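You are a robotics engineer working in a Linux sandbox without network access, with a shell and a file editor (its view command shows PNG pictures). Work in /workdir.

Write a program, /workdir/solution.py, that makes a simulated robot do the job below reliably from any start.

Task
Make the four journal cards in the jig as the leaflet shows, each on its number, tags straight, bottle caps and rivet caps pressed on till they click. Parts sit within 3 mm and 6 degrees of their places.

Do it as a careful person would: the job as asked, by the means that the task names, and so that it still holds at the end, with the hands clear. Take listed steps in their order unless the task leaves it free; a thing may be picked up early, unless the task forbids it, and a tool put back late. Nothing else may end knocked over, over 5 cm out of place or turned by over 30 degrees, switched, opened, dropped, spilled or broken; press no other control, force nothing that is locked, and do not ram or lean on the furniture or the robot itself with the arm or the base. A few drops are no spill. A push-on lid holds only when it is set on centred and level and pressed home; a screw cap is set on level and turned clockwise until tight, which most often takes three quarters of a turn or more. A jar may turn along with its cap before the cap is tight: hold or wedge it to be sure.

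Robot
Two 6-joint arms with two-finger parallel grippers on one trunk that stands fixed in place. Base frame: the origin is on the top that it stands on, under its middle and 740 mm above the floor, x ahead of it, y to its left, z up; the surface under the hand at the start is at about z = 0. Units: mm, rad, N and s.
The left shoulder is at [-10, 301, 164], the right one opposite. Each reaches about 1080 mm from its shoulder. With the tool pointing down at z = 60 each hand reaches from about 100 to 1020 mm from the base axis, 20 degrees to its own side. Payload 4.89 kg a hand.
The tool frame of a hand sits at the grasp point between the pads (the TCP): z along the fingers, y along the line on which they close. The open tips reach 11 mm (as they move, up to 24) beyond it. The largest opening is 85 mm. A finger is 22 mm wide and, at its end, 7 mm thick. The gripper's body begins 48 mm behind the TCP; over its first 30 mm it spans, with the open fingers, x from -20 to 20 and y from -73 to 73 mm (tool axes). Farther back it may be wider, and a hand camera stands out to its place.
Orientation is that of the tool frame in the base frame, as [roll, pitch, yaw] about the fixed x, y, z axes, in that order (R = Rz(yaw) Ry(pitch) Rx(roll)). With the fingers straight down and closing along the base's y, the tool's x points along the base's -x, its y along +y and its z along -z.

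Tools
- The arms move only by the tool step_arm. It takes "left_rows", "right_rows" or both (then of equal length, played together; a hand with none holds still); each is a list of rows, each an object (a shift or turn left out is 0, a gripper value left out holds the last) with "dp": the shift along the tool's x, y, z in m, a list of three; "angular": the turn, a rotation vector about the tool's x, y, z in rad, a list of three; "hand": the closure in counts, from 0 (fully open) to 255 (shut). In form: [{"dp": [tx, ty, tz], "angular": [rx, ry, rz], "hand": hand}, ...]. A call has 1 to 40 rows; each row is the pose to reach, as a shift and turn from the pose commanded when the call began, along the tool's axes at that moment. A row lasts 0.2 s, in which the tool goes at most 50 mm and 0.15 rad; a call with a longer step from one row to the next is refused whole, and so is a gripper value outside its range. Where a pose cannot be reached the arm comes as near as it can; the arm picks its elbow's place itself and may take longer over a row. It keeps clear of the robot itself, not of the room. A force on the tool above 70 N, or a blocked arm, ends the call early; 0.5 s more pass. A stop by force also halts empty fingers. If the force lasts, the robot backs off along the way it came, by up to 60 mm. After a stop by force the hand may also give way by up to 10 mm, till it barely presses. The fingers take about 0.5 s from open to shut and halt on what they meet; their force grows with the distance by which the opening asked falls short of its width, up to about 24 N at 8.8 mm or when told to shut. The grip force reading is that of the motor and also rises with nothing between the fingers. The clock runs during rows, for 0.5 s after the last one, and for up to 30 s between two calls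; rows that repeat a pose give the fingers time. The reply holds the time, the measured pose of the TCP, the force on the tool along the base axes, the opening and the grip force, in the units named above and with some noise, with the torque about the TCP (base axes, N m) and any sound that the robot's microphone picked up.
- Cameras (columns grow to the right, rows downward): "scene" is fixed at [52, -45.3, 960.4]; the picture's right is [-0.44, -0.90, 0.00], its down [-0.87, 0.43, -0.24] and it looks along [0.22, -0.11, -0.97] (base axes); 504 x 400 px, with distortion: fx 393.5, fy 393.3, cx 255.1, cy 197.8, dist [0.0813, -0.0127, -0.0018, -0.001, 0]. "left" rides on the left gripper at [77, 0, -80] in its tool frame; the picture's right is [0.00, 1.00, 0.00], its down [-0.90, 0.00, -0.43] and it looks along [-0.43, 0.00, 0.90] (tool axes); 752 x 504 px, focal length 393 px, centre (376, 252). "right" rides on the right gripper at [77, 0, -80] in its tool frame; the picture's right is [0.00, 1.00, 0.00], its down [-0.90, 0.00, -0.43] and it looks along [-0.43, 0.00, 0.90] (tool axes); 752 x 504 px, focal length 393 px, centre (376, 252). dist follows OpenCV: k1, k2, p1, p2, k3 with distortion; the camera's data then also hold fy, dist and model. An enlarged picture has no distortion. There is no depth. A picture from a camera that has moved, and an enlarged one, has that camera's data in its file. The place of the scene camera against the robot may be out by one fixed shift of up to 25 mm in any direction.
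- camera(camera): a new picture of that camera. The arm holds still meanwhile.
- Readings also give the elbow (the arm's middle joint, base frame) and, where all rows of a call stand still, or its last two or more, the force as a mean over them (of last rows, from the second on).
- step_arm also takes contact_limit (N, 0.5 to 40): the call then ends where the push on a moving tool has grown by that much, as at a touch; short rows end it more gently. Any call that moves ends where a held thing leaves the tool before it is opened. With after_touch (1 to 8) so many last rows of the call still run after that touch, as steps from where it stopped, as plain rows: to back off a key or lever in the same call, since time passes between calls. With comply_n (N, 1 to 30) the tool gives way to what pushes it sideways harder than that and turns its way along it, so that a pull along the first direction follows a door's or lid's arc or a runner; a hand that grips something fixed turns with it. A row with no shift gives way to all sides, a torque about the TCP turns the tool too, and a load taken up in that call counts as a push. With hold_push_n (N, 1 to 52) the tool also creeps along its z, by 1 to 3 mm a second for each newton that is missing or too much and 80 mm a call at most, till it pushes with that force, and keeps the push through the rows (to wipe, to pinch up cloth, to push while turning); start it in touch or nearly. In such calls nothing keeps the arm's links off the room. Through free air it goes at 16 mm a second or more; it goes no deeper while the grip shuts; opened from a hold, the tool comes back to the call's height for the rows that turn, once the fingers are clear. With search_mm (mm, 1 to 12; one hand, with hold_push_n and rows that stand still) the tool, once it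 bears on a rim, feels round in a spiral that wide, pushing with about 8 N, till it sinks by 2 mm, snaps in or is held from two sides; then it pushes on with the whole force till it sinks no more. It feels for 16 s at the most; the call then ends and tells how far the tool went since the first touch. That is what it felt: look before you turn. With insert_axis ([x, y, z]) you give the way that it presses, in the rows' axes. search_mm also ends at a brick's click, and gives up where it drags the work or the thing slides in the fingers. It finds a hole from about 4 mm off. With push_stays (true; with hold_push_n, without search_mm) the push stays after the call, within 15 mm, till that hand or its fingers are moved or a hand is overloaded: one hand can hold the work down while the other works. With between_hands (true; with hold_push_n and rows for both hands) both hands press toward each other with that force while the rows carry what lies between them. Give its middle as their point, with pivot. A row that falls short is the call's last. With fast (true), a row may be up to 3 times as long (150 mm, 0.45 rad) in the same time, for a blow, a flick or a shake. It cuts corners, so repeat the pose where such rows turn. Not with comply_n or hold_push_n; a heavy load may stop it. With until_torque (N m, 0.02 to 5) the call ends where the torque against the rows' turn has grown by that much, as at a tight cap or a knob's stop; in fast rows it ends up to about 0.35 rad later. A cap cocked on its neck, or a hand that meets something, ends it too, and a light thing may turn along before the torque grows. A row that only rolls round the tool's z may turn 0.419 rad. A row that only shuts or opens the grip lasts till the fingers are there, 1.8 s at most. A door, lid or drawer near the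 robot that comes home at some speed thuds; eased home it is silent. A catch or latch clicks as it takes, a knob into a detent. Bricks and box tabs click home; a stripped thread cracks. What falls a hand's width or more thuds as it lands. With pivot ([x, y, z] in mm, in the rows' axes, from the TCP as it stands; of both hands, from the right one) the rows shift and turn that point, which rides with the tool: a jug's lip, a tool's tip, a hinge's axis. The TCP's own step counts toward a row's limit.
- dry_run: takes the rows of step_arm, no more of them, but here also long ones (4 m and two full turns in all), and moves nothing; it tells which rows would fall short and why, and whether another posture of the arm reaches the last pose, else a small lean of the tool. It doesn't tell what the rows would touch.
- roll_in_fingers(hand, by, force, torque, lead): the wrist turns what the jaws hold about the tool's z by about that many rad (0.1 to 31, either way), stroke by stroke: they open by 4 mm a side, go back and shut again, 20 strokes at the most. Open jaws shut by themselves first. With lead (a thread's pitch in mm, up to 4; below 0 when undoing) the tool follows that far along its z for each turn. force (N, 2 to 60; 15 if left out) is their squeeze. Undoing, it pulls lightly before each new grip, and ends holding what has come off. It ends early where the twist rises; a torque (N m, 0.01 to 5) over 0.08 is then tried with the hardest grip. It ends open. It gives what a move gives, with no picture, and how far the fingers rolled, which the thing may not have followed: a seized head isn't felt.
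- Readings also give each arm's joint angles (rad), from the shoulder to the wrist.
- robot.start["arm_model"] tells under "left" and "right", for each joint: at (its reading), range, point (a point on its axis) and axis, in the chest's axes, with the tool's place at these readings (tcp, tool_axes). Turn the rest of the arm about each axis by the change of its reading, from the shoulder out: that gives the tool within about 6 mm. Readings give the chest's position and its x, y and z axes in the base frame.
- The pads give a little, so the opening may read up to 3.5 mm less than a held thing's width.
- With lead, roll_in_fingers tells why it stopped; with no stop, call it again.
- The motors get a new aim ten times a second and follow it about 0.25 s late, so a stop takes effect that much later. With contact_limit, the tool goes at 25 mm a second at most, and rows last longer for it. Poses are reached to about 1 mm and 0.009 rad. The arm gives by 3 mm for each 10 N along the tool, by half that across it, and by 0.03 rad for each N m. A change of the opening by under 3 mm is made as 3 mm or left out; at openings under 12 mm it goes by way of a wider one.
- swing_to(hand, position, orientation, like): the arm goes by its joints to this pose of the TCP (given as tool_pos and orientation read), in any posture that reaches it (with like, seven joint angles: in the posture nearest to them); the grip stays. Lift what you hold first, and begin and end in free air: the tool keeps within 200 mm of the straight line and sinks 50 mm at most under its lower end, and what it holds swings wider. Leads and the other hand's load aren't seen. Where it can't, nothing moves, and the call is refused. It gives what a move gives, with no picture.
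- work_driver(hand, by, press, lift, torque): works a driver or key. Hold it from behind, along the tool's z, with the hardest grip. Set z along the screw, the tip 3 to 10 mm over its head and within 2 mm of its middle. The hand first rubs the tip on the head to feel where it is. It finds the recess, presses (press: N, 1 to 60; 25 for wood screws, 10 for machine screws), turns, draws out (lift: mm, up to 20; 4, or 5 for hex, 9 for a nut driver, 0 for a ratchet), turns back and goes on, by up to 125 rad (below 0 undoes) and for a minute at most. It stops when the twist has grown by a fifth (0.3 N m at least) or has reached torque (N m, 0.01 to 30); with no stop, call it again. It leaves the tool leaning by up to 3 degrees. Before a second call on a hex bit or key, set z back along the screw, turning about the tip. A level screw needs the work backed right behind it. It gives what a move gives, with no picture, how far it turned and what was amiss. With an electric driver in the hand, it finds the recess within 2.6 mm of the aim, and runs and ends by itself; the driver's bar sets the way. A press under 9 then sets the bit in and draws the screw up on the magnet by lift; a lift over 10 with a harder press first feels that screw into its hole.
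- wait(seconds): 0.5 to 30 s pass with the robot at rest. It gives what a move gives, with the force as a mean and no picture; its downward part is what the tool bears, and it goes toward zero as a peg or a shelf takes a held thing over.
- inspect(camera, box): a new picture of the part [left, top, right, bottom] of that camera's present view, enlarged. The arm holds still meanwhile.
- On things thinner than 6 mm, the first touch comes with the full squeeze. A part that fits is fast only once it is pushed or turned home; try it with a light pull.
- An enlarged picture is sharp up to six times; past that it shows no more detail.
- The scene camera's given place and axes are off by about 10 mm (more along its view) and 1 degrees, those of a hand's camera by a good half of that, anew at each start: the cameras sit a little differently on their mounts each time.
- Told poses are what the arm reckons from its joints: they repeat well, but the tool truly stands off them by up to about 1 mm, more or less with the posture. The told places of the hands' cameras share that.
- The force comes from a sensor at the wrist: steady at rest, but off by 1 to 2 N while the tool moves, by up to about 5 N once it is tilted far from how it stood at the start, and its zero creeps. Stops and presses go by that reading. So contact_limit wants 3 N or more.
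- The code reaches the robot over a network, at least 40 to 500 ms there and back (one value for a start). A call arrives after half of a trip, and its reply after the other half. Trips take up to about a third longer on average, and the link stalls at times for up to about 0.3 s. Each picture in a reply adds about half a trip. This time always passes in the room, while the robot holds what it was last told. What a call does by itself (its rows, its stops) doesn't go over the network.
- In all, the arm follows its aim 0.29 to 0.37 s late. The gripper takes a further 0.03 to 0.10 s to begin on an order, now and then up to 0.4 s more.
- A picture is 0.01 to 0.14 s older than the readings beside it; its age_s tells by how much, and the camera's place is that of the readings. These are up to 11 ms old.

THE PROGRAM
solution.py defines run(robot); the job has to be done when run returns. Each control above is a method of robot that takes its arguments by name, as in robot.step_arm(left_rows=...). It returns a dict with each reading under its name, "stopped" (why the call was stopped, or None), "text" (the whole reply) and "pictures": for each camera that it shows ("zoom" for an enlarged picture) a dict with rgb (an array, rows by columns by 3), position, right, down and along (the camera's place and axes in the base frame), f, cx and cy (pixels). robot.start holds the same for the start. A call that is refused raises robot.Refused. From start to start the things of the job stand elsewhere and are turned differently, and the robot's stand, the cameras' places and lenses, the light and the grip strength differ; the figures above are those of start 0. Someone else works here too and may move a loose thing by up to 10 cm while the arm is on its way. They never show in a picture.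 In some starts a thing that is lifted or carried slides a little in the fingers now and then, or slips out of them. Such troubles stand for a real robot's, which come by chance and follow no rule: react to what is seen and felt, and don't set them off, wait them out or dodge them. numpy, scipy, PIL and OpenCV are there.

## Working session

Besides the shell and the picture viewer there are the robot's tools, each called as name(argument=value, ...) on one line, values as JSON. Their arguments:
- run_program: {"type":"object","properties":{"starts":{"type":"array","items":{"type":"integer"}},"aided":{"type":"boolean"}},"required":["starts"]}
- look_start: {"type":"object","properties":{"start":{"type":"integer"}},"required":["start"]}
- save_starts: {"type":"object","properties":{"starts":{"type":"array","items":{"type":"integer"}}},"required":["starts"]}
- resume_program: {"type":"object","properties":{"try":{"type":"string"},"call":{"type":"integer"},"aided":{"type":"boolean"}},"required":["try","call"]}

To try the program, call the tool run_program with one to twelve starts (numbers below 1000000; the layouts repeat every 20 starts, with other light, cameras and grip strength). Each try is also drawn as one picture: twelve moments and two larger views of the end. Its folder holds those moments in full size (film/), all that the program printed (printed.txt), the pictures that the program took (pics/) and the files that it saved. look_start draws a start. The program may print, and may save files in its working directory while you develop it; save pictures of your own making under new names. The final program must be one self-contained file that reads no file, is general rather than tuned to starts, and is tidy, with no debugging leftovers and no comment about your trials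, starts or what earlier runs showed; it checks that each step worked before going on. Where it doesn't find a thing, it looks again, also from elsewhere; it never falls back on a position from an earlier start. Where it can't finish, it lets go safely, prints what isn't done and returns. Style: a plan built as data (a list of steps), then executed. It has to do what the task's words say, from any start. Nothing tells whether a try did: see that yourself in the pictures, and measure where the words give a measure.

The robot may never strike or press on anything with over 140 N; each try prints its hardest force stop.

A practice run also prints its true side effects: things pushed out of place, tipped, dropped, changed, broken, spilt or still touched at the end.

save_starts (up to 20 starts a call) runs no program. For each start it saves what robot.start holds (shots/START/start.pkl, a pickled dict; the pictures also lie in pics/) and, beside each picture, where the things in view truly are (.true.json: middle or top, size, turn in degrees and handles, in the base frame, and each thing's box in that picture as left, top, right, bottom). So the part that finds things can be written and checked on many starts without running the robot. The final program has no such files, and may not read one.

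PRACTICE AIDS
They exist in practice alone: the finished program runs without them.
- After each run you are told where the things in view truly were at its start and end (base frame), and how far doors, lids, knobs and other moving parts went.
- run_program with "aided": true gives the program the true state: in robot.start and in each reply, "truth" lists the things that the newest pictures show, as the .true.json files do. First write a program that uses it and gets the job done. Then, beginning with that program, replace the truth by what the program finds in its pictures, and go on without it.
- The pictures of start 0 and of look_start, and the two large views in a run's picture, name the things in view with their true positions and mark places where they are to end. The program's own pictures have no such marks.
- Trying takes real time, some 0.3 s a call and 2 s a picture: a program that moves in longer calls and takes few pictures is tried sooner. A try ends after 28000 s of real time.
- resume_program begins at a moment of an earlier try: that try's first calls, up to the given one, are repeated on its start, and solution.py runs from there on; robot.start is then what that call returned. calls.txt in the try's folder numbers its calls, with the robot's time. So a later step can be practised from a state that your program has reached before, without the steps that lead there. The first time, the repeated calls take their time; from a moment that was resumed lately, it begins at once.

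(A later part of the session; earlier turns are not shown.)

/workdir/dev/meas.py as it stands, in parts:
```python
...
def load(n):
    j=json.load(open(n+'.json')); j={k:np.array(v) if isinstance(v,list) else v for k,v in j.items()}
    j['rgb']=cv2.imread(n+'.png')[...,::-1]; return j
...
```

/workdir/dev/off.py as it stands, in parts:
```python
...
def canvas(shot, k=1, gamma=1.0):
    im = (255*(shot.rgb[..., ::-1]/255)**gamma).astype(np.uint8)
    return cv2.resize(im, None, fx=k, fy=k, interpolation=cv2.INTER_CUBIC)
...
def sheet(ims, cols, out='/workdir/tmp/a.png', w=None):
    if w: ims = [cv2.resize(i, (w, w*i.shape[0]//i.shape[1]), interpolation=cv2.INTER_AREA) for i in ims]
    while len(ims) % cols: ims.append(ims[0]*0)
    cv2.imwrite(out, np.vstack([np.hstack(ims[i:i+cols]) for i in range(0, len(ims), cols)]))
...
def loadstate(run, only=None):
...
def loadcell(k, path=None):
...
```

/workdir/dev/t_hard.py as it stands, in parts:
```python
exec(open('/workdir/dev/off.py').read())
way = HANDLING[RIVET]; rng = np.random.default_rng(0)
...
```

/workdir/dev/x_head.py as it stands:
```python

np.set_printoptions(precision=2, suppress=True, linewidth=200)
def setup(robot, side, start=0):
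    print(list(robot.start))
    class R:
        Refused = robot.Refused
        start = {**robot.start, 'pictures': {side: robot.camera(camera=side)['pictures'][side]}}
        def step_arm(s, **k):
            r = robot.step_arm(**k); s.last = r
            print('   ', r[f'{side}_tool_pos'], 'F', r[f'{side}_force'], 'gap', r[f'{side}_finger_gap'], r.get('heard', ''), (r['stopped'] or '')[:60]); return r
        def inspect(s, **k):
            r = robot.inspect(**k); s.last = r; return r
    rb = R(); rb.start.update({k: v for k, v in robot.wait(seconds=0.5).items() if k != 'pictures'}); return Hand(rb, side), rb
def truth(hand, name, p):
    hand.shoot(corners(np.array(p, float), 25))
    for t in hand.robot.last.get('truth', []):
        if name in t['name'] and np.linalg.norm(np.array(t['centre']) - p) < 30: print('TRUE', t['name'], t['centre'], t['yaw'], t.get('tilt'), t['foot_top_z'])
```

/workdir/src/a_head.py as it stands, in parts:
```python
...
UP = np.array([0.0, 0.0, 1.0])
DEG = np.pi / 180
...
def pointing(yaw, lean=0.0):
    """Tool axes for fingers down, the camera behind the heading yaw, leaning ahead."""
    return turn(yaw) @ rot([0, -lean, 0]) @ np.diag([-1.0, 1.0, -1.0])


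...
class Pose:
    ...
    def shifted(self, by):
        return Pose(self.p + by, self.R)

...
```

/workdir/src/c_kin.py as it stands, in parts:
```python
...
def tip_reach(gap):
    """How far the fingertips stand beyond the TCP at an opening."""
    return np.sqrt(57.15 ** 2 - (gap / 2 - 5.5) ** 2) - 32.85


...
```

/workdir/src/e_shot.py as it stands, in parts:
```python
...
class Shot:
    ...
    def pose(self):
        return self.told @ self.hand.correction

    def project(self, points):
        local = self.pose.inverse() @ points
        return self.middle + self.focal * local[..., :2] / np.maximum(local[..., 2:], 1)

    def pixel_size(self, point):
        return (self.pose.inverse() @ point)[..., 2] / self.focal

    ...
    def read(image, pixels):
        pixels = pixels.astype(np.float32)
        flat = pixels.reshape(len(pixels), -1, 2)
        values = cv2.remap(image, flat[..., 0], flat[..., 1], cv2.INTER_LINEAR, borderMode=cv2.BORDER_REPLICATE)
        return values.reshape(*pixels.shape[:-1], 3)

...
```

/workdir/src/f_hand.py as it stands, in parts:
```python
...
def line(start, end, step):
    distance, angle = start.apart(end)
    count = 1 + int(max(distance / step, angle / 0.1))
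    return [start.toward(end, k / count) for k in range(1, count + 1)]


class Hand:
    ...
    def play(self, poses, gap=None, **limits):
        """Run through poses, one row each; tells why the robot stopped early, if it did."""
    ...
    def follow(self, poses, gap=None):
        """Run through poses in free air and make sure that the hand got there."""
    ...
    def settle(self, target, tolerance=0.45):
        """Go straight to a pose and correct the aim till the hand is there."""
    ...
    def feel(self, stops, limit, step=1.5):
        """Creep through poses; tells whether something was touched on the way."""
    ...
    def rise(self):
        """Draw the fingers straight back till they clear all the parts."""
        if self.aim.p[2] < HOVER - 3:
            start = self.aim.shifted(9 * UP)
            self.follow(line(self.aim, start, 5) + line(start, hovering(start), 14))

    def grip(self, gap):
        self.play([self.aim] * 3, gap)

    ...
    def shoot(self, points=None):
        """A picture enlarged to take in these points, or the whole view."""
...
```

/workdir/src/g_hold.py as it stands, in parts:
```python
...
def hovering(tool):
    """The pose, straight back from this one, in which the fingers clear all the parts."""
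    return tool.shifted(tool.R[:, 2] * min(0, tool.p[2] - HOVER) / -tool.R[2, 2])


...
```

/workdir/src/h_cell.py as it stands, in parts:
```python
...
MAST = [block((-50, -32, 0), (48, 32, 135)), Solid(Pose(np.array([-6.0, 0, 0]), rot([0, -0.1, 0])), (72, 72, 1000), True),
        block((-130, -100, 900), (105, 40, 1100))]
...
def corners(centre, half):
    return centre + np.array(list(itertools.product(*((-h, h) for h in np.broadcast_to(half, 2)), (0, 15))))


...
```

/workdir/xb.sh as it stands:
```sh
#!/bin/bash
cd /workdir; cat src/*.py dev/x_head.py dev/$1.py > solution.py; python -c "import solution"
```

```bash
cd /workdir && cut -c1-210 runs/021_start0/log.txt | sed -n '78,230p' | grep -v "choose\|taken\|heard" | head -120
```

```text
[219 361s]   locate True bottle cap [ 453.57 -404.24   15.  ] yaw -89.2 tilt 0.0 was [ 453.59 -404.2    15.  ] shares [0.76, 0.82, 0.76] shots [66, 67]  TRUE navy bottle cap [317.0, -403.0, 19.0] yaw -90.0 tilt
[224 369s]   feel 4 False settled [-0.39 -0.05 -0.15] 4 end [-0.3  -0.14 -0.01] z 37.8 F [ 0.5 -0.7  0. ]
[230 378s]   base card 8 [ 381.87 -104.86   20.  ] yaw -90.4 tilt 0.0 moved [-0.34  0.05  0.  ] share 0.63 shots [68, 69]
[230 378s]   gauge d_tool [-0.77  0.16  0.08] rot [ 0.08 -0.    0.71] shares [0.67] shot 69 carried [383.48 -82.85  58.4 ] yaw -90.9 tilt 0.0  TRUE navy bottle cap [317.0, -403.0, 19.0] yaw -90.0 tilt 0
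[236 387s]   feel 4.5 True settled [ 0.56 -0.08 -0.9 ] 5 end [ 0.26 -0.18  3.2 ] z 50.5 F [-0.2 -1.5  1. ]
[239 391s]   seated True [0.03 0.47 1.3 ] yaw 1.1 tilt 0.0 share 0.84 shot 70  TRUE navy bottle cap [317.0, -403.0, 19.0] yaw -90.0 tilt 0
[242 397s]   feel 20 True settled [ 0.21  0.06 -0.13] 1 end [ 0.01 -0.34 12.97] z 58.0 F [-0.1 -0.9  2.5]
[243 398s] == bottle cap on card 5
[247 403s]   locate True bottle cap [ 385.59 -404.14   15.  ] yaw -89.6 tilt 0.0 was [ 385.57 -404.25   15.  ] shares [0.81, 0.79, 0.63] shots [71, 72]  TRUE navy bottle cap [317.0, -403.0, 19.0] yaw -90.0 tilt
[249 408s]   feel 4 False settled [-0.09 -0.16 -0.89] 1 end [ 0.01 -0.36 -0.59] z 36.2 F [ 0.2 -0.8 -0.1]
[255 416s]   base card 5 [ 381.95 -215.06   20.  ] yaw -90.2 tilt 0.0 moved [-0.41  0.01  0.  ] share 0.84 shots [73, 74]
[255 416s]   gauge d_tool [-0.76  0.85  0.  ] rot [0.   0.   0.26] shares [0.58] shot 74 carried [ 382.25 -195.93   60.6 ] yaw -90.4 tilt 0.0  TRUE navy bottle cap [317.0, -403.0, 19.0] yaw -90.0 tilt 0
[257 420s]   feel 4.5 True settled [-0.09  0.13 -0.7 ] 1 end [-0.19 -0.47  3.7 ] z 49.4 F [-0.1 -0.6  0.8]
[260 424s]   seated True [0.   0.38 1.3 ] yaw -0.2 tilt 0.0 share 0.82 shot 75  TRUE navy bottle cap [317.0, -403.0, 19.0] yaw -90.0 tilt 0
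[263 430s]   feel 20 True settled [ 0.06 -0.04  0.07] 1 end [ 0.06 -0.44 13.07] z 58.1 F [-0.1 -0.2  2.6]
[264 431s] == bottle cap on card 3
[268 436s]   locate True bottle cap [ 317.6  -403.99   15.  ] yaw -90.6 tilt 0.0 was [ 317.52 -404.14   15.  ] shares [0.66, 0.74, 0.69] shots [76, 77]  TRUE navy bottle cap [317.0, -403.0, 19.0] yaw -90.0 tilt
[270 441s]   feel 4 False settled [-0.    0.09 -0.99] 1 end [-0.3   0.09 -0.59] z 36.2 F [ 0.4 -0.5 -0.2]
[276 450s]   base card 3 [ 289.82 -104.71   20.  ] yaw -89.7 tilt 0.0 moved [0.12 0.06 0.  ] share 0.56 shots [78, 79]
[276 450s]   gauge d_tool [ 0.18  0.55 -1.37] rot [-0.55 -0.73 -0.08] shares [0.79, 0.86] shot 79 carried [290.43 -84.78  60.48] yaw -90.0 tilt 1.3  TRUE navy bottle cap [289.0, -85.0, 64.0] yaw -90.0 tilt 0
[278 454s]   feel 4.5 True settled [-0.27  0.33 -0.62] 1 end [-0.37  0.33  4.98] z 49.8 F [ 0.3 -0.7  0.6]
[281 457s]   seated True [-0.25 -0.43  1.3 ] yaw -0.8 tilt 0.0 share 0.83 shot 80  TRUE navy bottle cap [288.0, -84.0, 32.0] yaw -89.0 tilt 0
[284 463s]   feel 20 True settled [-0.2   0.41  0.07] 1 end [ 0.5  -0.49 12.97] z 58.0 F [-0.2 -0.6  2.1]
[285 465s] == bottle cap on card 9
[289 469s]   locate True bottle cap [ 249.48 -404.07   15.  ] yaw -91.7 tilt 0.0 was [ 249.19 -403.94   15.  ] shares [0.81, 0.83, 0.76] shots [81, 82]  TRUE navy bottle cap [249.0, -403.0, 19.0] yaw -90.0 tilt
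[295 479s]   feel 4 False settled [-0.08  0.57 -0.19] 5 end [-0.18  0.37 -0.09] z 36.7 F [ 0.2 -0.7  0. ]
[301 486s]   base card 9 [ 289.8  -214.89   20.  ] yaw -89.8 tilt 0.0 moved [ 0.16 -0.16  0.  ] share 0.26 shots [83, 84]
[301 486s]   gauge d_tool [-0.41  0.04  0.  ] rot [-0.  -0.   0.8] shares [0.68] shot 84 carried [ 289.05 -195.     60.1 ] yaw -90.8 tilt 0.0  TRUE navy bottle cap [289.0, -194.0, 65.0] yaw -88.0 tilt 4
[305 494s]   feel 4.5 True settled [ 0.32 -0.21  0.4 ] 3 end [ 0.02 -0.21  3.2 ] z 49.4 F [ 0.  -0.2  0.7]
[308 497s]   seated True [0.17 0.78 1.3 ] yaw -0.6 tilt 0.0 share 0.85 shot 85  TRUE navy bottle cap [290.0, -195.0, 32.0] yaw -87.0 tilt 0
[311 503s]   feel 20 True settled [-0.14 -0.31 -0.23] 1 end [-0.14 -0.51 12.97] z 58.0 F [0.  0.  1.7]
[312 505s] == tag on card 8
[316 514s]   locate True tag [403.26 148.36  17.  ] yaw -83.3 tilt 0.0 was [403.7  148.23  17.  ] shares [0.88, 0.89, 0.93] shots [86, 87]  TRUE wish tag [402.0, 149.0, 19.0] yaw -83.0 tilt 0
[318 519s]   feel 4 False settled [ 0.13 -0.02 -0.89] 1 end [ 0.53 -0.22 -1.09] z 37.5 F [ 0.3 -0.7 -0.8]
[324 527s]   base card 8 [ 382.6 -105.3   20. ] yaw -90.0 tilt 0.0 moved [ 0.74 -0.44  0.  ] share 0.86 shots [88, 89]
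[324 527s]   gauge d_tool [ 0.15 -1.37 -0.01] rot [ 0.   -0.    0.21] shares [0.77] shot 89 carried [ 367.79 -128.25   60.7 ] yaw -90.5 tilt 0.1  TRUE wish tag [367.0, -127.0, 62.0] yaw -91.0 tilt 4
[329 535s]   feel 4.5 True settled [-0.25  0.15 -0.4 ] 4 end [-0.15  0.25  5.  ] z 47.1 F [ 0.4 -0.5  0.5]
[332 539s]   seated True [-0.29 -0.67 -0.  ] yaw -3.7 tilt 0.0 share 0.94 shot 90  TRUE wish tag [366.0, -127.0, 25.0] yaw -94.0 tilt 0
[332 539s] == tag on card 5
[336 547s]   locate True tag [364.01  53.49  17.  ] yaw -83.2 tilt 0.0 was [364.44  52.86  17.  ] shares [0.95, 0.95, 0.9] shots [91, 92]  TRUE wish tag [363.0, 54.0, 19.0] yaw -83.0 tilt 0
[341 555s]   feel 4 False settled [-0.4   0.05  0.01] 4 end [-0.5  -0.15 -0.29] z 38.3 F [ 0.2 -0.5 -0.8]
[347 564s]   base card 5 [ 382.61 -215.18   20.  ] yaw -89.9 tilt 0.0 moved [ 0.66 -0.12  0.  ] share 0.78 shots [93, 94]
[347 564s]   gauge d_tool [-0.09  0.25  0.  ] rot [-0.   -0.   -0.09] shares [0.74] shot 94 carried [ 366.36 -237.47   61.22] yaw -90.1 tilt 0.2  TRUE wish tag [366.0, -237.0, 63.0] yaw -90.0 tilt 2
[350 570s]   feel 4.5 True settled [ 0.23 -0.27 -0.38] 2 end [ 0.13 -0.67  4.52] z 47.3 F [ 0.  -0.4  1. ]
[353 574s]   seated True [ 0.69 -0.14 -0.  ] yaw -1.3 tilt 0.0 share 0.82 shot 95  TRUE wish tag [367.0, -238.0, 25.0] yaw -91.0 tilt 0
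[353 574s] == tag on card 3
[357 578s]   locate True tag [413.98  59.18  17.  ] yaw -83.4 tilt 0.0 was [414.2   58.62  17.  ] shares [0.94, 0.94, 0.93] shots [96, 97]  TRUE wish tag [413.0, 60.0, 19.0] yaw -83.0 tilt 0
[363 587s]   feel 4 False settled [ 0.21 -0.55  0.11] 5 end [ 0.21 -0.55  0.11] z 38.7 F [ 0.  -0.7 -0.4]
[369 596s]   base card 3 [ 289.9  -105.31   20.  ] yaw -89.7 tilt 0.0 moved [ 0.08 -0.6  -0.  ] share 0.88 shots [98, 99]
[369 596s]   gauge d_tool [-0.35  0.75  0.  ] rot [-0.    0.   -0.12] shares [0.68] shot 99 carried [ 275.54 -127.74   60.32] yaw -89.5 tilt 0.2  TRUE wish tag [275.0, -127.0, 62.0] yaw -90.0 tilt 4
[372 602s]   feel 4.5 True settled [-0.3   0.14 -0.18] 2 end [-0.1  -0.06  3.92] z 47.2 F [-0.3 -0.6  0.5]
[375 606s]   seated True [-0.42  0.84 -0.  ] yaw 1.4 tilt 0.0 share 0.9 shot 100  TRUE wish tag [275.0, -127.0, 25.0] yaw -88.0 tilt 0
[375 606s] == tag on card 9
[379 614s]   locate True tag [353.65 142.49  17.  ] yaw -83.3 tilt 0.0 was [353.92 142.37  17.  ] shares [0.93, 0.93, 0.93] shots [101, 102]  TRUE wish tag [353.0, 143.0, 19.0] yaw -83.0 tilt 0
[381 618s]   feel 4 False settled [-0.24  0.25 -0.49] 1 end [ 0.06  0.05 -0.49] z 38.1 F [-0.2 -0.4 -0.1]
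[387 628s]   base card 9 [ 290.42 -215.59   20.  ] yaw -90.0 tilt 0.0 moved [ 0.62 -0.69  0.  ] share 0.91 shots [103, 104]
[387 628s]   gauge d_tool [ 1.46 -1.23 -2.13] rot [ 6.29 -2.5   0.19] shares [0.66, 0.73] shot 104 carried [ 275.05 -239.38   62.85] yaw -89.8 tilt 6.5  TRUE wish tag [274.0, -237.0, 63.0] yaw -90.0 tilt 6
[392 636s]   feel 4.5 True settled [-0.11  0.11  0.55] 4 end [ 0.29 -0.19  6.65] z 47.0 F [ 0.1 -1.   0.1]
[395 639s]   seated True [-0.34 -0.79 -0.  ] yaw -1.7 tilt 0.0 share 0.61 shot 105  TRUE wish tag [274.0, -236.0, 25.0] yaw -91.0 tilt 0
[395 639s] == rivet cap on card 8
[399 645s]   locate True rivet cap [ 186.46 -223.38    0.  ] yaw -1.1 tilt 0.0 was [ 186.02 -223.23    4.  ] shares [0.94, 0.5, 0.48, 0.58, 0.4, 0.48] shots [106, 107]  TRUE brass rivet cap [286.0, -440.0, 14.0
[403 652s]   locate True rivet cap [ 186.06 -223.07    0.  ] yaw 0.2 tilt 0.0 was [ 186.46 -223.38    0.  ] shares [0.92, 0.39, 0.53, 0.59, 0.48, 0.48] shots [108, 109]  TRUE brass rivet cap [286.0, -440.0, 14.
[406 658s]   feel 4 True settled [0.14 0.37 0.11] 2 end [-0.16  0.27  3.81] z 24.1 F [-0.5 -0.3  0. ]
[413 669s]   base card 8 [ 382.41 -105.05   20.  ] yaw -89.9 tilt 0.0 moved [-0.19  0.25  0.  ] share 0.67 shots [110, 111]
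[413 669s]   gauge d_tool [0.84 0.06 0.  ] rot [-0.    0.   -0.09] shares [0.79] shot 111 carried [ 368.89 -116.92   56.8 ] yaw -90.0 tilt 0.0  TRUE brass rivet cap [286.0, -440.0, 14.0] yaw -152.0 tilt 0
[415 674s]   feel 4.5 True settled [ 0.06 -0.35 -0.4 ] 1 end [ 0.06 -0.25  2.4 ] z 51.2 F [-0.8  0.   0.4]
[418 678s]   seated True [-0.48  0.34  1.9 ] yaw -0.0 tilt 0.0 share 0.84 shot 112  TRUE brass rivet cap [286.0, -440.0, 14.0] yaw -152.0 tilt 0
[421 683s]   feel 20 True settled [ 0.17 -0.33 -0.23] 1 end [ 0.07 -0.63 13.07] z 60.1 F [-0.5 -0.4  1.8]
[422 685s] == rivet cap on card 5
[426 689s]   locate True rivet cap [ 450.76 -228.42   -2.81] yaw -0.1 tilt 0.0 was [ 452.03 -228.      4.  ] shares [0.77, 0.41, 0.55, 0.44, 0.48, 0.5] shots [113, 114]  TRUE brass rivet cap [286.0, -440.0, 14.
[426 689s] !! TROUBLE Trouble neither hand can get at the rivet cap | gap 85.1 at [ 444.6 -227.9  157.8]
[430 699s]   locate True rivet cap [ 290.58 -512.35    2.55] yaw 85.4 tilt 90.0 was [ 292.85 -505.71    4.  ] shares [0.35, 0.49, 0.48, 0.58, 0.31, 0.44] shots [115, 116]  TRUE brass rivet cap [290.0, -507.0, 5
[430 699s] !! TROUBLE Trouble neither hand can get at the rivet cap | gap 85.1 at [ 292.3 -473.7  155.2]
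[434 711s]   locate True rivet cap [ 286.61 -440.57    9.  ] yaw 1.1 tilt 0.0 was [ 285.26 -446.24    4.  ] shares [0.81, 0.5, 0.45, 0.58, 0.5, 0.57] shots [117, 118]  TRUE brass rivet cap [286.0, -440.0, 14.0]
[438 715s]   locate True rivet cap [ 286.44 -440.74    9.  ] yaw 1.5 tilt 0.0 was [ 286.61 -440.57    9.  ] shares [0.93, 0.51, 0.45, 0.48, 0.57, 0.58] shots [119, 120]  TRUE brass rivet cap [286.0, -440.0, 14.
[440 720s]   feel 4 True settled [-0.14  0.04 -0.19] 1 end [0.16 0.04 3.71] z 33.0 F [-0.3 -0.7  0.8]
[447 731s]   base card 5 [ 382.64 -215.53   20.  ] yaw -89.8 tilt 0.0 moved [ 0.03 -0.35  0.  ] share 0.78 shots [121, 122]
[447 731s]   gauge d_tool [-0.1   1.19 -0.  ] rot [-0.    0.    0.59] shares [0.88] shot 122 carried [ 369.31 -226.69   57.5 ] yaw -90.5 tilt 0.1  TRUE brass rivet cap [368.0, -226.0, 63.0] yaw 117.0 tilt 0
[449 736s]   feel 4.5 False settled [ 0.14  0.1  -0.1 ] 1 end [ 0.44 -0.1   2.4 ] z 51.1 F [-0.7  0.2  3.7]
[452 740s]   seated True [-0.66  0.12  1.9 ] yaw 0.7 tilt 0.0 share 0.8 shot 123  TRUE brass rivet cap [367.0, -226.0, 33.0] yaw 117.0 tilt 0
[455 746s]   feel 20 True settled [ 0.13 -0.22 -0.13] 1 end [ 0.33 -0.72 14.17] z 61.2 F [-0.6  0.8  1.4]
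[456 747s] == rivet cap on card 3
[460 752s]   locate True rivet cap [ 451.08 -228.26   -0.  ] yaw 1.4 tilt 0.0 was [ 450.76 -228.42   -2.81] shares [0.92, 0.55, 0.49, 0.55, 0.51, 0.47] shots [124, 125]  TRUE brass rivet cap [367.0, -226.0, 33.
[464 760s]   locate True rivet cap [ 450.98 -228.09    0.  ] yaw 3.9 tilt 0.0 was [ 451.08 -228.26   -0.  ] shares [0.78, 0.52, 0.46, 0.48, 0.41, 0.38] shots [126, 127]  TRUE brass rivet cap [367.0, -226.0, 33.
[466 766s]   feel 4 True settled [ 0.32 -0.01 -0.89] 1 end [ 0.12 -0.31  3.61] z 23.9 F [-0.1 -0.4  0.1]
[473 776s]   base card 3 [ 289.8  -104.19   20.  ] yaw -89.9 tilt 0.0 moved [-0.1   1.12  0.  ] share 0.71 shots [128, 129]
[473 776s]   gauge d_tool [-0.37  0.5  -0.  ] rot [-0.    0.01  4.36] shares [0.74] shot 129 carried [ 275.72 -116.86   58.1 ] yaw -94.0 tilt 0.2  TRUE brass rivet cap [367.0, -226.0, 33.0] yaw 117.0 tilt 0
[475 782s]   feel 4.5 True settled [0.02 0.01 0.6 ] 1 end [ 0.22 -0.79  2.5 ] z 51.2 F [ 0.  -0.4  0.7]
[478 785s]   seated True [0.05 0.1  1.9 ] yaw -1.6 tilt 0.0 share 0.84 shot 130  TRUE brass rivet cap [367.0, -226.0, 33.0] yaw 117.0 tilt 0
[481 790s]   feel 20 True settled [ 0.28  0.11 -0.63] 1 end [ 0.68 -0.59 14.37] z 61.4 F [ 0.1 -0.4  1.4]
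[482 792s] == rivet cap on card 9
[486 800s]   locate True rivet cap [ 290.9  -507.62    0.  ] yaw 87.2 tilt 0.0 was [ 290.58 -512.35    2.55] shares [0.39, 0.39, 0.4, 0.32, 0.46, 0.42] shots [131, 132]  TRUE brass rivet cap [290.0, -507.0, 5.0
[490 807s]   locate True rivet cap [ 290.49 -507.65    0.  ] yaw 87.8 tilt 0.0 was [ 290.9  -507.62    0.  ] shares [0.87, 0.54, 0.63, 0.59, 0.55, 0.45] shots [133, 134]  TRUE brass rivet cap [290.0, -507.0, 5.
[492 813s]   feel 4 True settled [ 0.25 -0.07 -0.07] 1 end [-0.29 -0.45  3.8 ] z 26.3 F [-0.2 -1.3  0.7]
[499 826s]   base card 9 [ 290.37 -215.02   20.  ] yaw -90.0 tilt 0.0 moved [-0.05  0.56  0.  ] share 0.9 shots [135, 136]
[499 826s]   gauge d_tool [ 0.83 -1.2  -0.27] rot [-0.71 -2.13 -3.25] shares [0.96, 0.98] shot 136 carried [ 276.38 -237.38   54.49] yaw -86.8 tilt 2.0  TRUE brass rivet cap [275.0, -237.0, 60.0] yaw 16.0 tilt 
[501 831s]   feel 4.5 True settled [-0.06 -0.22 -0.31] 1 end [-0.16 -0.12  2.59] z 53.6 F [-0.3  0.9  0.2]
[504 834s]   seated True [ 1.15 -0.06  1.9 ] yaw 1.4 tilt 0.0 share 0.95 shot 137  TRUE brass rivet cap [274.0, -226.0, 33.0] yaw 12.0 tilt 0
[507 840s]   feel 20 True settled [ 0.13 -0.38 -0.43] 1 end [ 0.33 -0.58 14.17] z 61.2 F [-0.5  0.4  2. ]
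[514 857s] END number eight card [382.0, -104.0, 26.0] yaw -90.0 tilt 0 [20.0, 31.0]
[514 857s] END yellow daisy [381.0, -84.0, 25.0] yaw -89.0 tilt 0 [23.0, 26.0]
[514 857s] END wish tag [274.0, -237.0, 25.0] yaw -91.0 tilt 0 [23.0, 26.0]
[514 857s] END number five card [382.0, -215.0, 26.0] yaw -90.0 tilt 0 [20.0, 31.0]
[514 857s] END white daisy [382.0, -195.0, 25.0] yaw -89.0 tilt 0 [23.0, 26.0]
[514 857s] END wish tag [367.0, -238.0, 25.0] yaw -91.0 tilt 0 [23.0, 26.0]
[514 857s] END number three card [289.0, -105.0, 26.0] yaw -90.0 tilt 0 [20.0, 31.0]
[514 857s] END orange daisy [289.0, -84.0, 25.0] yaw -90.0 tilt 0 [23.0, 26.0]
[514 857s] END wish tag [366.0, -127.0, 25.0] yaw -94.0 tilt 0 [23.0, 26.0]
[514 857s] END number nine card [290.0, -215.0, 26.0] yaw -90.0 tilt 0 [20.0, 31.0]
[514 857s] END pink daisy [289.0, -195.0, 25.0] yaw -89.0 tilt 0 [23.0, 26.0]
[514 857s] END wish tag [275.0, -127.0, 25.0] yaw -89.0 tilt 0 [23.0, 26.0]
[514 857s] END navy bottle cap [289.0, -195.0, 30.0] yaw -87.0 tilt 0 [26.0, 34.0]
[514 857s] END brass rivet cap [367.0, -226.0, 33.0] yaw 117.0 tilt 0 [28.0, 38.0]
[514 857s] END navy bottle cap [289.0, -85.0, 30.0] yaw -89.0 tilt 0 [26.0, 34.0]
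[514 857s] END brass rivet cap [275.0, -226.0, 33.0] yaw 12.0 tilt 0 [28.0, 38.0]
```

look_start(start=15)

```text
time_s: 0.0
left_tool_pos: [560.4, -26.9, 321.6]
left_orientation: [3.142, 0.0, -3.138]
left_force: [0.0, 0.0, 0.0]
left_moment: [0.0, 0.0, 0.0]
left_finger_gap: 85.1
left_finger_force: 0.0
left_joint angles: [0.527, 0.4, 0.0, 1.15, 1.55, 1.571, 0.531]
left_elbow: [198.8, 330.9, 555.0]
right_tool_pos: [335.7, -336.1, 335.6]
right_orientation: [-3.14, 0.002, -3.14]
right_force: [0.0, 0.0, 0.0]
right_moment: [0.0, 0.0, 0.0]
right_finger_gap: 85.1
right_finger_force: 0.1
right_joint angles: [-0.188, -0.581, 0.0, 2.002, 1.424, 1.571, -0.188]
right_elbow: [-168.0, -370.2, 518.9]
chest position: [-0.1, -0.1, 164.0]
chest axes: [[1.0, 0.0004, 0.0], [-0.0004, 1.0, 0.0], [0.0, 0.0, 1.0]]
pictures: runs/024_start15/pics/000_scene.png, runs/024_start15/pics/000_right.png, runs/024_start15/pics/000_left.png
```

View /workdir/runs/024_start15/pics/000_scene.png

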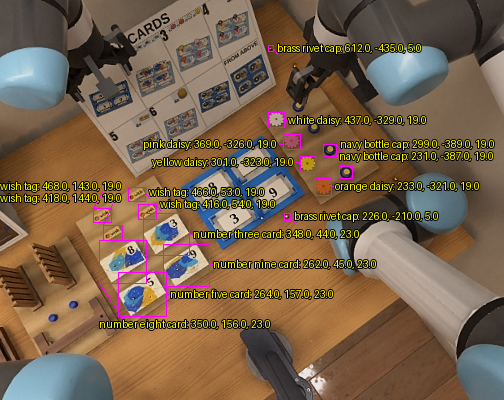

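View /workdir/runs/024_start15/pics/000_right.png

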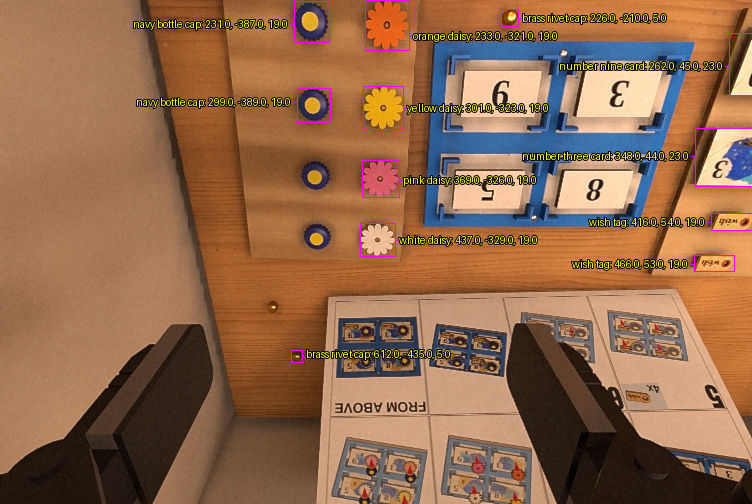

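```bash
cd /workdir && ls runs/021_start0 runs/021_start0/film | head -40
```

```text
runs/021_start0:
calls.txt
film
film.png
log.txt
pics
printed.txt
solution.py
state.pkl
survey.pkl

runs/021_start0/film:
00_0s.png
01_49s.png
02_72s.png
03_110s.png
04_168s.png
05_209s.png
06_293s.png
07_363s.png
08_497s.png
09_685s.png
10_761s.png
11_857s.png
```

```bash
cd /workdir && grep -n "choose" runs/021_start0/log.txt | tail -12 | cut -c1-170; sed -n '458,468p' runs/021_start0/calls.txt | cut -c1-160
cat > dev/x2.py <<'EOF'
def where(h, p):
    h.shoot(corners(np.array(p, float), 45))
    ts = [t for t in h.robot.last.get('truth', []) if 'rivet' in t['name'] and np.linalg.norm(np.array(t['centre'])[:2] - p[:2]) < 70]
    for t in ts: print('TRUE', t['centre'], t['yaw'], t.get('tilt'), t['foot_top_z'])
    return np.array([*ts[0]['centre'][:2], 0.]) + [1, -0.5, 0] if ts else p
def run(robot):
    h, rb = setup(robot, 'left')
    p = np.array([451.0, -228.1, 0]); R = h.pose.R; hover = h.pose
    where(h, p)
    for z in (9.3, 8.3, 7.3):
        print('pinch at', z)
        tool = Pose(p + (z + tip_reach(13))*UP, R)
        h.follow(line(h.aim, tool.shifted(12*UP), 10), 21); h.settle(tool); h.grip(5)
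        h.follow(line(h.aim, tool.shifted(8*UP), 4)); print('gap', h.gap); h.follow(line(h.aim, tool, 4)); h.grip(21)
        h.follow(line(h.aim, hover, 14)); p = where(h, p)
    print('top drag')
    tool = Pose(p + (10 + tip_reach(0))*UP + R[:, 1]*3.5, R)
    h.follow(line(h.aim, tool.shifted(6*UP), 10), 0); h.feel([tool.shifted(-6*UP)], 4)
    h.play([h.aim.shifted(-1.5*UP)]*3)
    for k in range(3): h.play(line(h.aim, h.aim.shifted([0, 10, 0]), 3))
    h.rise(); h.follow(line(h.aim, hover, 14), 40); p = where(h, p)
EOF
./xb.sh x2
```

```text
78:[215 356s]   choose left cost 1.4 lean 6 cam down yaw 75 depth -1.8  direct [ 453.59 -404.2    15.  ] cpu 0.1
89:[243 398s]   choose left cost -0.9 lean 0 cam up yaw 60 depth -1.8  direct [ 385.57 -404.25   15.  ] cpu 0.0
100:[264 431s]   choose left cost -0.9 lean 0 cam up yaw 45 depth -1.8  direct [ 317.52 -404.14   15.  ] cpu 0.1
111:[285 465s]   choose left cost 0.5 lean 0 cam up yaw 30 depth -1.8  direct [ 249.19 -403.94   15.  ] cpu 0.1
122:[312 505s]   choose left cost -0.6 lean 0 cam down yaw -83 depth -2.6  direct [403.7  148.23  17.  ] cpu 0.0
131:[332 539s]   choose left cost -0.7 lean 0 cam down yaw 97 depth -2.6  direct [364.44  52.86  17.  ] cpu 0.0
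140:[353 574s]   choose left cost -0.9 lean 0 cam down yaw 97 depth -2.6  direct [414.2   58.62  17.  ] cpu 0.0
149:[375 606s]   choose left cost -0.7 lean 0 cam down yaw -84 depth -2.6  direct [353.92 142.37  17.  ] cpu 0.0
159:[399 645s]   choose left cost 1.2 lean 0 cam down yaw 69 depth -0.0 grounded direct [ 186.46 -223.38    0.  ] cpu 0.2
175:[434 711s]   choose left cost 0.1 lean 0 cam down yaw 171 depth -0.0 grounded direct [ 286.61 -440.57    9.  ] cpu 0.2
187:[460 752s]   choose left cost -0.7 lean 0 cam down yaw -179 depth -0.0 grounded direct [ 451.08 -228.26   -0.  ] cpu 0.1
199:[486 800s]   choose left cost 8.3 lean 18 cam down yaw 87 depth -0.0 grounded direct [ 290.9  -507.62    0.  ] cpu 0.2
458 750.5 s inspect
459 752.3 s step_arm
460 752.4 s inspect
461 759.0 s step_arm
462 759.1 s inspect
463 760.5 s step_arm
464 760.6 s inspect
465 762.5 s step_arm
466 766.0 s step_arm
467 767.2 s step_arm
468 768.7 s step_arm
```

resume_program(try="021_start0", call=464, aided=true)

```text
start 0: the program ran to its end; ended at 824 s after 47 calls; force stops 0; side effects: none; picture: runs/025_start0/film.png
truly, at the start (base frame, mm): number eight card middle [284.0, 146.0, 23.0], turned -83.0 degrees; yellow daisy middle [316.0, -337.0, 19.0], turned -90.0 degrees; wish tag middle [353.0, 143.0, 19.0], turned -83.0 degrees; number five card middle [198.0, 136.0, 23.0], turned -83.0 degrees; white daisy middle [452.0, -337.0, 19.0], turned -90.0 degrees; wish tag middle [363.0, 54.0, 19.0], turned -83.0 degrees; number three card middle [297.0, 35.0, 23.0], turned -83.0 degrees; orange daisy middle [248.0, -337.0, 19.0], turned -90.0 degrees; wish tag middle [402.0, 149.0, 19.0], turned -83.0 degrees; number nine card middle [211.0, 25.0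, 23.0], turned -83.0 degrees; pink daisy middle [384.0, -337.0, 19.0], turned -90.0 degrees; wish tag middle [413.0, 60.0, 19.0], turned -83.0 degrees; navy bottle cap middle [248.0, -403.0, 19.0], turned -90.0 degrees; brass rivet cap middle [285.0, -440.0, 14.0], turned -152.0 degrees; navy bottle cap middle [316.0, -403.0, 19.0], turned -90.0 degrees; brass rivet cap middle [290.0, -507.0, 5.0], turned -166.0 degrees
truly, at the end (base frame, mm): number eight card middle [382.0, -104.0, 26.0], turned -90.0 degrees; yellow daisy middle [381.0, -84.0, 25.0], turned -89.0 degrees; wish tag middle [274.0, -236.0, 25.0], turned -91.0 degrees; number five card middle [382.0, -215.0, 26.0], turned -90.0 degrees; white daisy middle [382.0, -195.0, 25.0], turned -89.0 degrees; wish tag middle [367.0, -238.0, 25.0], turned -91.0 degrees; number three card middle [289.0, -105.0, 26.0], turned -90.0 degrees; orange daisy middle [289.0, -84.0, 25.0], turned -89.0 degrees; wish tag middle [366.0, -127.0, 25.0], turned -94.0 degrees; number nine card middle [290.0, -214.0, 26.0], turned -90.0 degrees; pink daisy middle [289.0, -194.0, 25.0], turned -89.0 degrees; wish tag middle [275.0, -127.0, 25.0], turned -88.0 degrees; navy bottle cap middle [290.0, -194.0, 30.0], turned -87.0 degrees; brass rivet cap middle [367.0, -226.0, 33.0], turned 117.0 degrees; navy bottle cap middle [289.0, -85.0, 30.0], turned -89.0 degrees; brass rivet cap middle [290.0, -507.0, 5.0], turned -166.0 degrees
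, '5.78 times; it has an f, cx and cy of its own', 'truth', 'pictures', 'arm_model']
pinch at 9.3
    [450.2, -227.7, 46.0] F [-0.3, -0.2, -0.6] gap 21.2  
    [450.5, -227.9, 33.9] F [-0.2, -0.3, -0.5] gap 21.2  
    [450.5, -227.9, 34.1] F [-0.3, -0.1, -0.7] gap 21.2  
    [451.2, -228.4, 32.9] F [0.2, 0.0, -0.5] gap 21.2  
    [451.2, -228.5, 33.5] F [-0.1, -0.7, 1.4] gap 4.0  
    [451.2, -228.2, 41.5] F [-0.2, -0.3, -0.9] gap 4.3  
gap 4.3
    [451.3, -228.2, 33.7] F [-0.3, -0.7, 1.3] gap 4.0  
    [451.2, -228.1, 33.3] F [0.0, -0.5, -0.3] gap 20.9  
    [451.3, -228.6, 80.9] F [-0.1, -0.9, -0.7] gap 20.9  
pinch at 8.3
    [450.7, -228.5, 43.8] F [-0.2, -0.6, -0.7] gap 20.9  
    [450.7, -228.6, 32.2] F [0.0, -0.5, -0.1] gap 20.9  
    [450.7, -228.6, 32.4] F [-0.3, -0.1, -0.4] gap 20.9  
    [451.1, -227.5, 32.4] F [-0.2, -0.4, -0.2] gap 20.9  
    [451.0, -227.5, 32.3] F [-0.1, -0.6, -0.3] gap 20.9  
    [450.7, -228.5, 33.4] F [-0.2, -0.4, -0.4] gap 20.9  
    [450.8, -228.6, 33.5] F [-0.3, -0.3, -0.8] gap 5.9  
    [451.1, -228.6, 41.1] F [-0.3, -0.5, -0.8] gap 5.9  
gap 5.9
    [450.8, -228.6, 33.5] F [-0.1, -0.6, 0.2] gap 5.9  
    [450.8, -228.6, 33.4] F [-0.5, -0.8, -0.7] gap 20.9  
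    [451.6, -228.9, 81.2] F [-0.3, -0.9, -1.0] gap 20.9  
pinch at 7.3
    [450.9, -228.8, 43.9] F [-0.2, -0.6, -0.2] gap 20.9  
    [451.1, -228.7, 31.9] F [-0.4, -0.4, -0.6] gap 20.9  
    [451.1, -228.7, 32.0] F [-0.1, -0.3, -0.4] gap 20.9  
    [450.6, -227.8, 31.4] F [-0.4, -0.3, -0.7] gap 20.9  
    [450.6, -227.9, 31.4] F [-0.3, -0.2, -0.6] gap 20.9  
    [451.3, -228.6, 33.4] F [-1.5, 0.2, 4.4] gap 5.9  
    [451.4, -228.1, 39.2] F [-0.6, -0.5, -1.0] gap 5.9  
gap 5.9
    [451.5, -228.4, 33.4] F [-0.6, -0.4, 3.4] gap 5.9  
    [451.3, -228.5, 33.3] F [0.6, -0.5, 7.5] gap 5.9  
    [451.3, -228.5, 33.4] F [-0.1, -0.6, -0.4] gap 20.9  
    [451.4, -228.2, 79.7] F [-0.4, -0.7, -1.1] gap 20.9  
top drag
    [451.1, -224.5, 38.4] F [-0.4, -0.5, -0.3] gap 0.0  
    [450.3, -224.2, 40.1] F [0.1, -0.7, -0.8] gap 0.0  
    [450.4, -224.3, 33.8] F [0.0, -0.3, 0.6] gap 0.0  stopped in row 8 (left hand): the force on the tool changed 
    [450.4, -224.3, 33.8] F [-0.6, -0.1, 2.0] gap 0.0  
    [450.7, -215.2, 33.6] F [-0.8, -2.6, 3.6] gap 0.0  
    [450.4, -205.1, 33.8] F [-0.1, -2.3, 3.4] gap 0.0  
    [451.0, -195.1, 33.6] F [-0.6, -3.2, 3.9] gap 0.0  
    [450.1, -194.0, 81.7] F [-0.4, -0.2, -1.0] gap 0.0  
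    [451.2, -228.4, 80.8] F [-0.4, -0.1, -0.9] gap 40.0
```

```bash
cd /workdir && ls runs/025_start0/pics | tail -12; python - <<'EOF'
import cv2, glob, numpy as np
fs = sorted(glob.glob('/workdir/runs/025_start0/pics/*_zoom.png'), key=lambda f: int(f.split('/')[-1].split('_')[0]))[-5:]
ims = [cv2.resize(cv2.imread(f), (500, 335)) for f in fs] + [np.zeros((335,500,3), np.uint8)]
cv2.imwrite('/workdir/tmp/a.png', np.vstack([np.hstack(ims[:3]), np.hstack(ims[3:6])]))
EOF
```

```text
517_left.json
517_left.png
519_zoom.json
519_zoom.png
529_zoom.json
529_zoom.png
542_zoom.json
542_zoom.png
554_zoom.json
554_zoom.png
565_zoom.json
565_zoom.png
```

View /workdir/tmp/a.png

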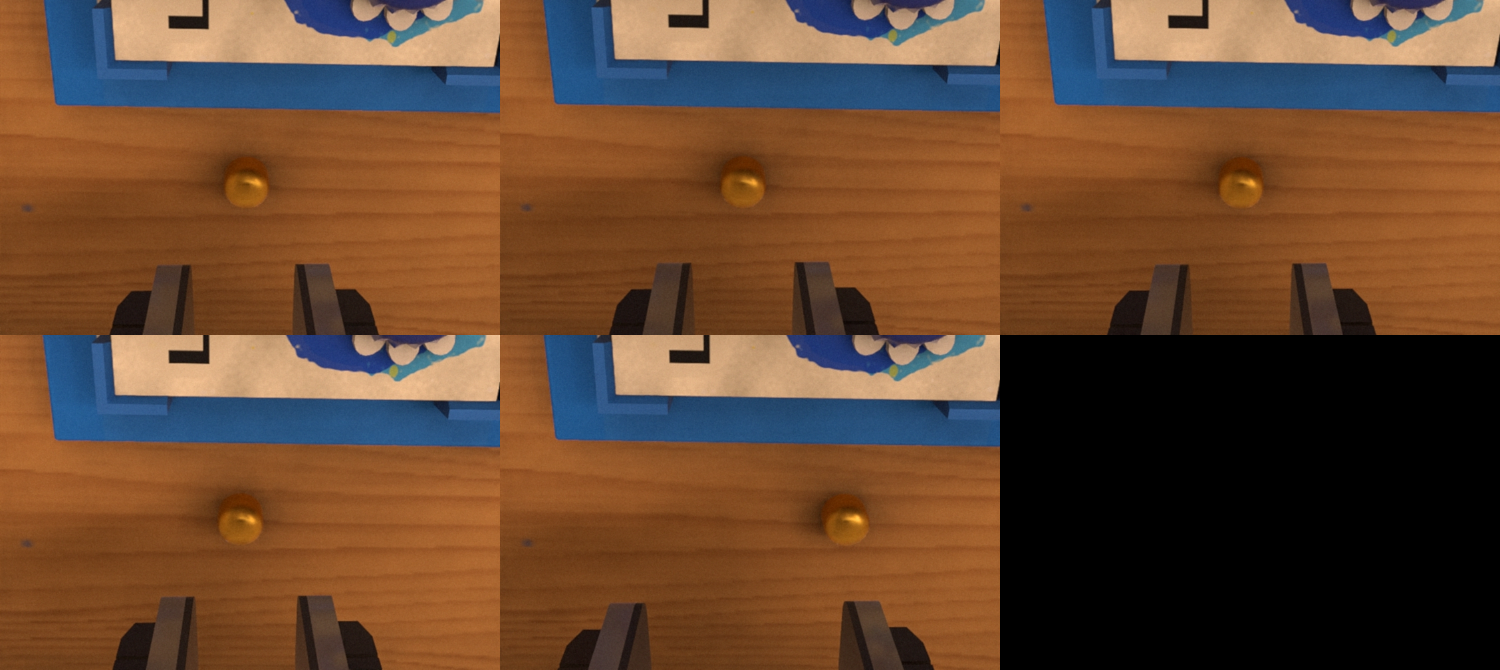

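```bash
cd /workdir && cat > dev/x3.py <<'EOF'
def run(robot):
    h, rb = setup(robot, 'left')
    R = h.pose.R; hover = h.pose
    print('table friction')
    tool = Pose(np.array([460.0, -180, tip_reach(0)]), R)
    h.follow(line(h.aim, hovering(tool), 14), 0); h.follow(line(h.aim, tool.shifted(5*UP), 10)); h.feel([tool.shifted(-6*UP)], 4)
    h.play([h.aim.shifted(-2*UP)]*3)
    for k in range(4): h.play(line(h.aim, h.aim.shifted([0, 3, 0]), 1) + [h.aim.shifted([0, 3, 0])]*2)
    h.rise()
    print('wall')
    A = pointing(-90*DEG, 35*DEG)
    h.follow(line(h.aim, Pose(np.array([380., -300, 170]), R), 20))
    h.follow(line(h.aim, Pose(np.array([380., -480, 90]), A), 20))
    h.feel([h.aim.shifted([0, -70, 0])], 3.5)
    tips = h.pose @ [[s*11, 0, tip_reach(0)] for s in (-1, 1)]
    print('tips', tips)
    h.follow(line(h.aim, h.aim.shifted([0, 50, 0]), 10))
    h.grip(85); h.shoot()
EOF
./xb.sh x3; python - <<'EOF'
import json,glob
for k in (2,4,7,15):
    seen=set()
    for f in glob.glob(f'/workdir/shots/{k}/pics/*.true.json'):
        d=json.load(open(f)); d=d if isinstance(d,list) else d.get('things',d)
        for t in d:
            if 'rivet' in t['name']: seen.add((tuple(t.get('centre',t.get('middle'))), t.get('tilt')))
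    print(k, sorted(seen))
EOF
```

```text
2 [((472.0, -248.0, 5.0), 0)]
4 [((457.0, -121.0, 5.0), 0), ((528.0, -446.0, 5.0), 0)]
7 [((163.0, -195.0, 5.0), 0), ((445.0, -525.0, 5.0), 0)]
15 [((226.0, -210.0, 5.0), 0), ((612.0, -435.0, 5.0), 0)]
```

resume_program(try="021_start0", call=464, aided=false)

```text
start 0: the program ran to its end; ended at 798 s after 18 calls; force stops 0; side effects: none; picture: runs/026_start0/film.png
truly, at the start (base frame, mm): number eight card middle [284.0, 146.0, 23.0], turned -83.0 degrees; yellow daisy middle [316.0, -337.0, 19.0], turned -90.0 degrees; wish tag middle [353.0, 143.0, 19.0], turned -83.0 degrees; number five card middle [198.0, 136.0, 23.0], turned -83.0 degrees; white daisy middle [452.0, -337.0, 19.0], turned -90.0 degrees; wish tag middle [363.0, 54.0, 19.0], turned -83.0 degrees; number three card middle [297.0, 35.0, 23.0], turned -83.0 degrees; orange daisy middle [248.0, -337.0, 19.0], turned -90.0 degrees; wish tag middle [402.0, 149.0, 19.0], turned -83.0 degrees; number nine card middle [211.0, 25.0, 23.0], turned -83.0 degrees; pink daisy middle [384.0, -337.0, 19.0], turned -90.0 degrees; wish tag middle [413.0, 60.0, 19.0], turned -83.0 degrees; navy bottle cap middle [248.0, -403.0, 19.0], turned -90.0 degrees; brass rivet cap middle [285.0, -440.0, 14.0], turned -152.0 degrees; navy bottle cap middle [316.0, -403.0, 19.0], turned -90.0 degrees; brass rivet cap middle [290.0, -507.0, 5.0], turned -166.0 degrees
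truly, at the end (base frame, mm): number eight card middle [382.0, -104.0, 26.0], turned -90.0 degrees; yellow daisy middle [381.0, -84.0, 25.0], turned -89.0 degrees; wish tag middle [274.0, -236.0, 25.0], turned -91.0 degrees; number five card middle [382.0, -215.0, 26.0], turned -90.0 degrees; white daisy middle [382.0, -195.0, 25.0], turned -89.0 degrees; wish tag middle [367.0, -238.0, 25.0], turned -91.0 degrees; number three card middle [289.0, -105.0, 26.0], turned -90.0 degrees; orange daisy middle [289.0, -84.0, 25.0], turned -89.0 degrees; wish tag middle [366.0, -127.0, 25.0], turned -94.0 degrees; number nine card middle [290.0, -214.0, 26.0], turned -90.0 degrees; pink daisy middle [289.0, -194.0, 25.0], turned -89.0 degrees; wish tag middle [275.0, -127.0, 25.0], turned -88.0 degrees; navy bottle cap middle [290.0, -194.0, 30.0], turned -87.0 degrees; brass rivet cap middle [367.0, -226.0, 33.0], turned 117.0 degrees; navy bottle cap middle [289.0, -85.0, 30.0], turned -89.0 degrees; brass rivet cap middle [290.0, -507.0, 5.0], turned -166.0 degrees
['stopped', 'text', 'time_s', 'left_tool_pos', 'left_orientation', 'left_force', 'left_moment', 'left_finger_gap', 'left_finger_force', 'left_joint angles', 'left_elbow', 'right_tool_pos', 'right_orientation', 'right_force', 'right_moment', 'right_finger_gap', 'right_finger_force', 'right_joint angles', 'right_elbow', 'chest position', 'chest axes', '5.78 times; it has an f, cx and cy of its own', 'pictures', 'arm_model']
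table friction
    [459.0, -180.4, 82.8] F [0.0, -0.8, -0.7] gap 0.0  
    [459.4, -180.8, 29.2] F [-0.1, -0.3, -0.7] gap 0.0  
    [459.4, -181.0, 23.8] F [0.1, -0.3, 0.0] gap 0.0  stopped in row 6 (left hand): the force on the tool changed 
    [459.4, -181.0, 23.7] F [-1.1, 0.6, 3.7] gap 0.0  
    [459.5, -178.4, 23.8] F [-0.1, -2.8, 3.2] gap 0.0  
    [459.6, -175.1, 23.8] F [-0.3, -2.7, 2.4] gap 0.0  
    [459.7, -172.4, 23.9] F [-0.3, -2.7, 2.1] gap 0.0  
    [460.0, -168.7, 23.8] F [-0.7, -2.8, 2.7] gap 0.0  
    [459.5, -168.7, 82.3] F [-0.2, -0.6, -1.3] gap 0.0  
wall
    [378.4, -299.9, 169.3] F [-0.6, -0.2, -0.6] gap 0.0  
    [380.4, -300.7, 170.4] F [-0.5, -0.1, -0.7] gap 0.0  
    [380.1, -480.3, 89.9] F [0.5, -1.2, 0.6] gap 0.0  
    [380.4, -517.7, 90.4] F [0.6, -0.4, -0.2] gap 0.0  stopped in row 28 (left hand): the force on the tool changed
tips [[ 380.33 -540.44   76.93]
 [ 380.4  -522.37   64.38]]
    [380.4, -468.1, 90.3] F [0.7, -1.3, 0.1] gap 0.0  
    [380.3, -468.1, 90.2] F [0.3, -1.3, 0.3] gap 85.1
```

```bash
cd /workdir && grep -h "back wall" runs/021_*/log.txt | cut -c1-120; cat > dev/t_l.py <<'EOF'
exec(open('/workdir/dev/off.py').read())
for k in range(20):
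    c = loadcell(k); s = c.tall[len(MAST)]; print(k, (s.pose @ [-200, 0, 0]).round(1), round(s.pose.yaw/DEG, 1), end=' | ')
ims = []
for run, idx in (('021_start0', [113,114,115,116,131,132]), ('021_start2', [137,138,139,140,149,150,151,152,121,122,126,127]), ('021_start6', [149,150,199,200])):
    st, hands, shots = loadstate(run, idx)
    for i in idx:
        s = shots[i]; im = canvas(s, 1, 0.7)
        f = [f for f in st['fits'] if i in f[1] and f[0] == 'rivet cap']; f = max(f, key=lambda f: f[5])
        u, v = s.project(Pose(f[3], f[4]) @ [0, 0, 5]).astype(int); r = int(16/s.pixel_size(f[3]))
        im = cv2.resize(cv2.getRectSubPix(np.ascontiguousarray(im), (2*r, 2*r), (float(u), float(v))), (240, 240), interpolation=cv2.INTER_CUBIC)
        cv2.putText(im, f'{run[9:]}:{i}', (4, 18), 0, 0.6, (0, 255, 255), 1); ims.append(im)
sheet(ims, 6)
EOF
python dev/t_l.py
```

```text
[38 79s] back wall 726.0396145711711 side [ 399.   -536.58    0.  ] leaflet [ 517.29 -171.83    0.  ] shot 15
[38 90s] back wall 725.364944098585 side [ 401.   -831.97    0.  ] leaflet [ 530.62 -459.97    0.  ] shot 15
[38 80s] back wall 721.7431819444719 side [ 399.   -533.95    0.  ] leaflet [ 534.97 -127.94    0.  ] shot 15
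[38 79s] back wall 723.9188098943491 side [ 399.   -534.03    0.  ] leaflet [525.16 -93.52   0.  ] shot 15
[38 77s] back wall 725.6513048013453 side [ 399.   -536.37    0.  ] leaflet [ 520.92 -124.24    0.  ] shot 15
[38 85s] back wall 691.8781424768654 side [ 399.  -536.4    0. ] leaflet [ 530.12 -156.4     0.  ] shot 15
[38 82s] back wall 689.5064405463198 side [ 399.   -534.15    0.  ] leaflet [ 527.75 -248.22    0.  ] shot 15
[38 85s] back wall 691.8426596772151 side [ 399.   -534.87    0.  ] leaflet [ 530.08 -230.98    0.  ] shot 15
0 [ 399.  -536.6    0. ] -90.0 | 1 [ 399.  -534.6    0. ] -90.0 | 2 [ 399.  -536.4    0. ] -90.0 | 3 [ 401.  -536.1    0. ] -90.0 | 4 [ 399.  -533.7    0. ] -90.0 | 5 [ 399.  -734.1    0. ] -90.0 | 6 [ 399.  -534.9    0. ] -90.0 | 7 [ 398.6 -534.4    0. ] -89.5 | 8 [ 401.  -832.5    0. ] -90.0 | 9 [ 399.  -733.7    0. ] -90.0 | 10 [ 401. -834.    0.] -90.0 | 11 [ 401.  -832.4    0. ] -90.0 | 12 [ 399. -534.    0.] -90.0 | 13 [ 401.  -834.2    0. ] -90.0 | 14 [ 401.  -832.5    0. ] -90.0 | 15 [ 399.  -536.1    0. ] -90.0 | 16 [ 399.  -531.6    0. ] -90.0 | 17 [ 399.  -534.1    0. ] -90.0 | 18 [ 401.  -534.3    0. ] -90.0 | 19 [ 399.  -534.3    0. ] -90.0 | 
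```

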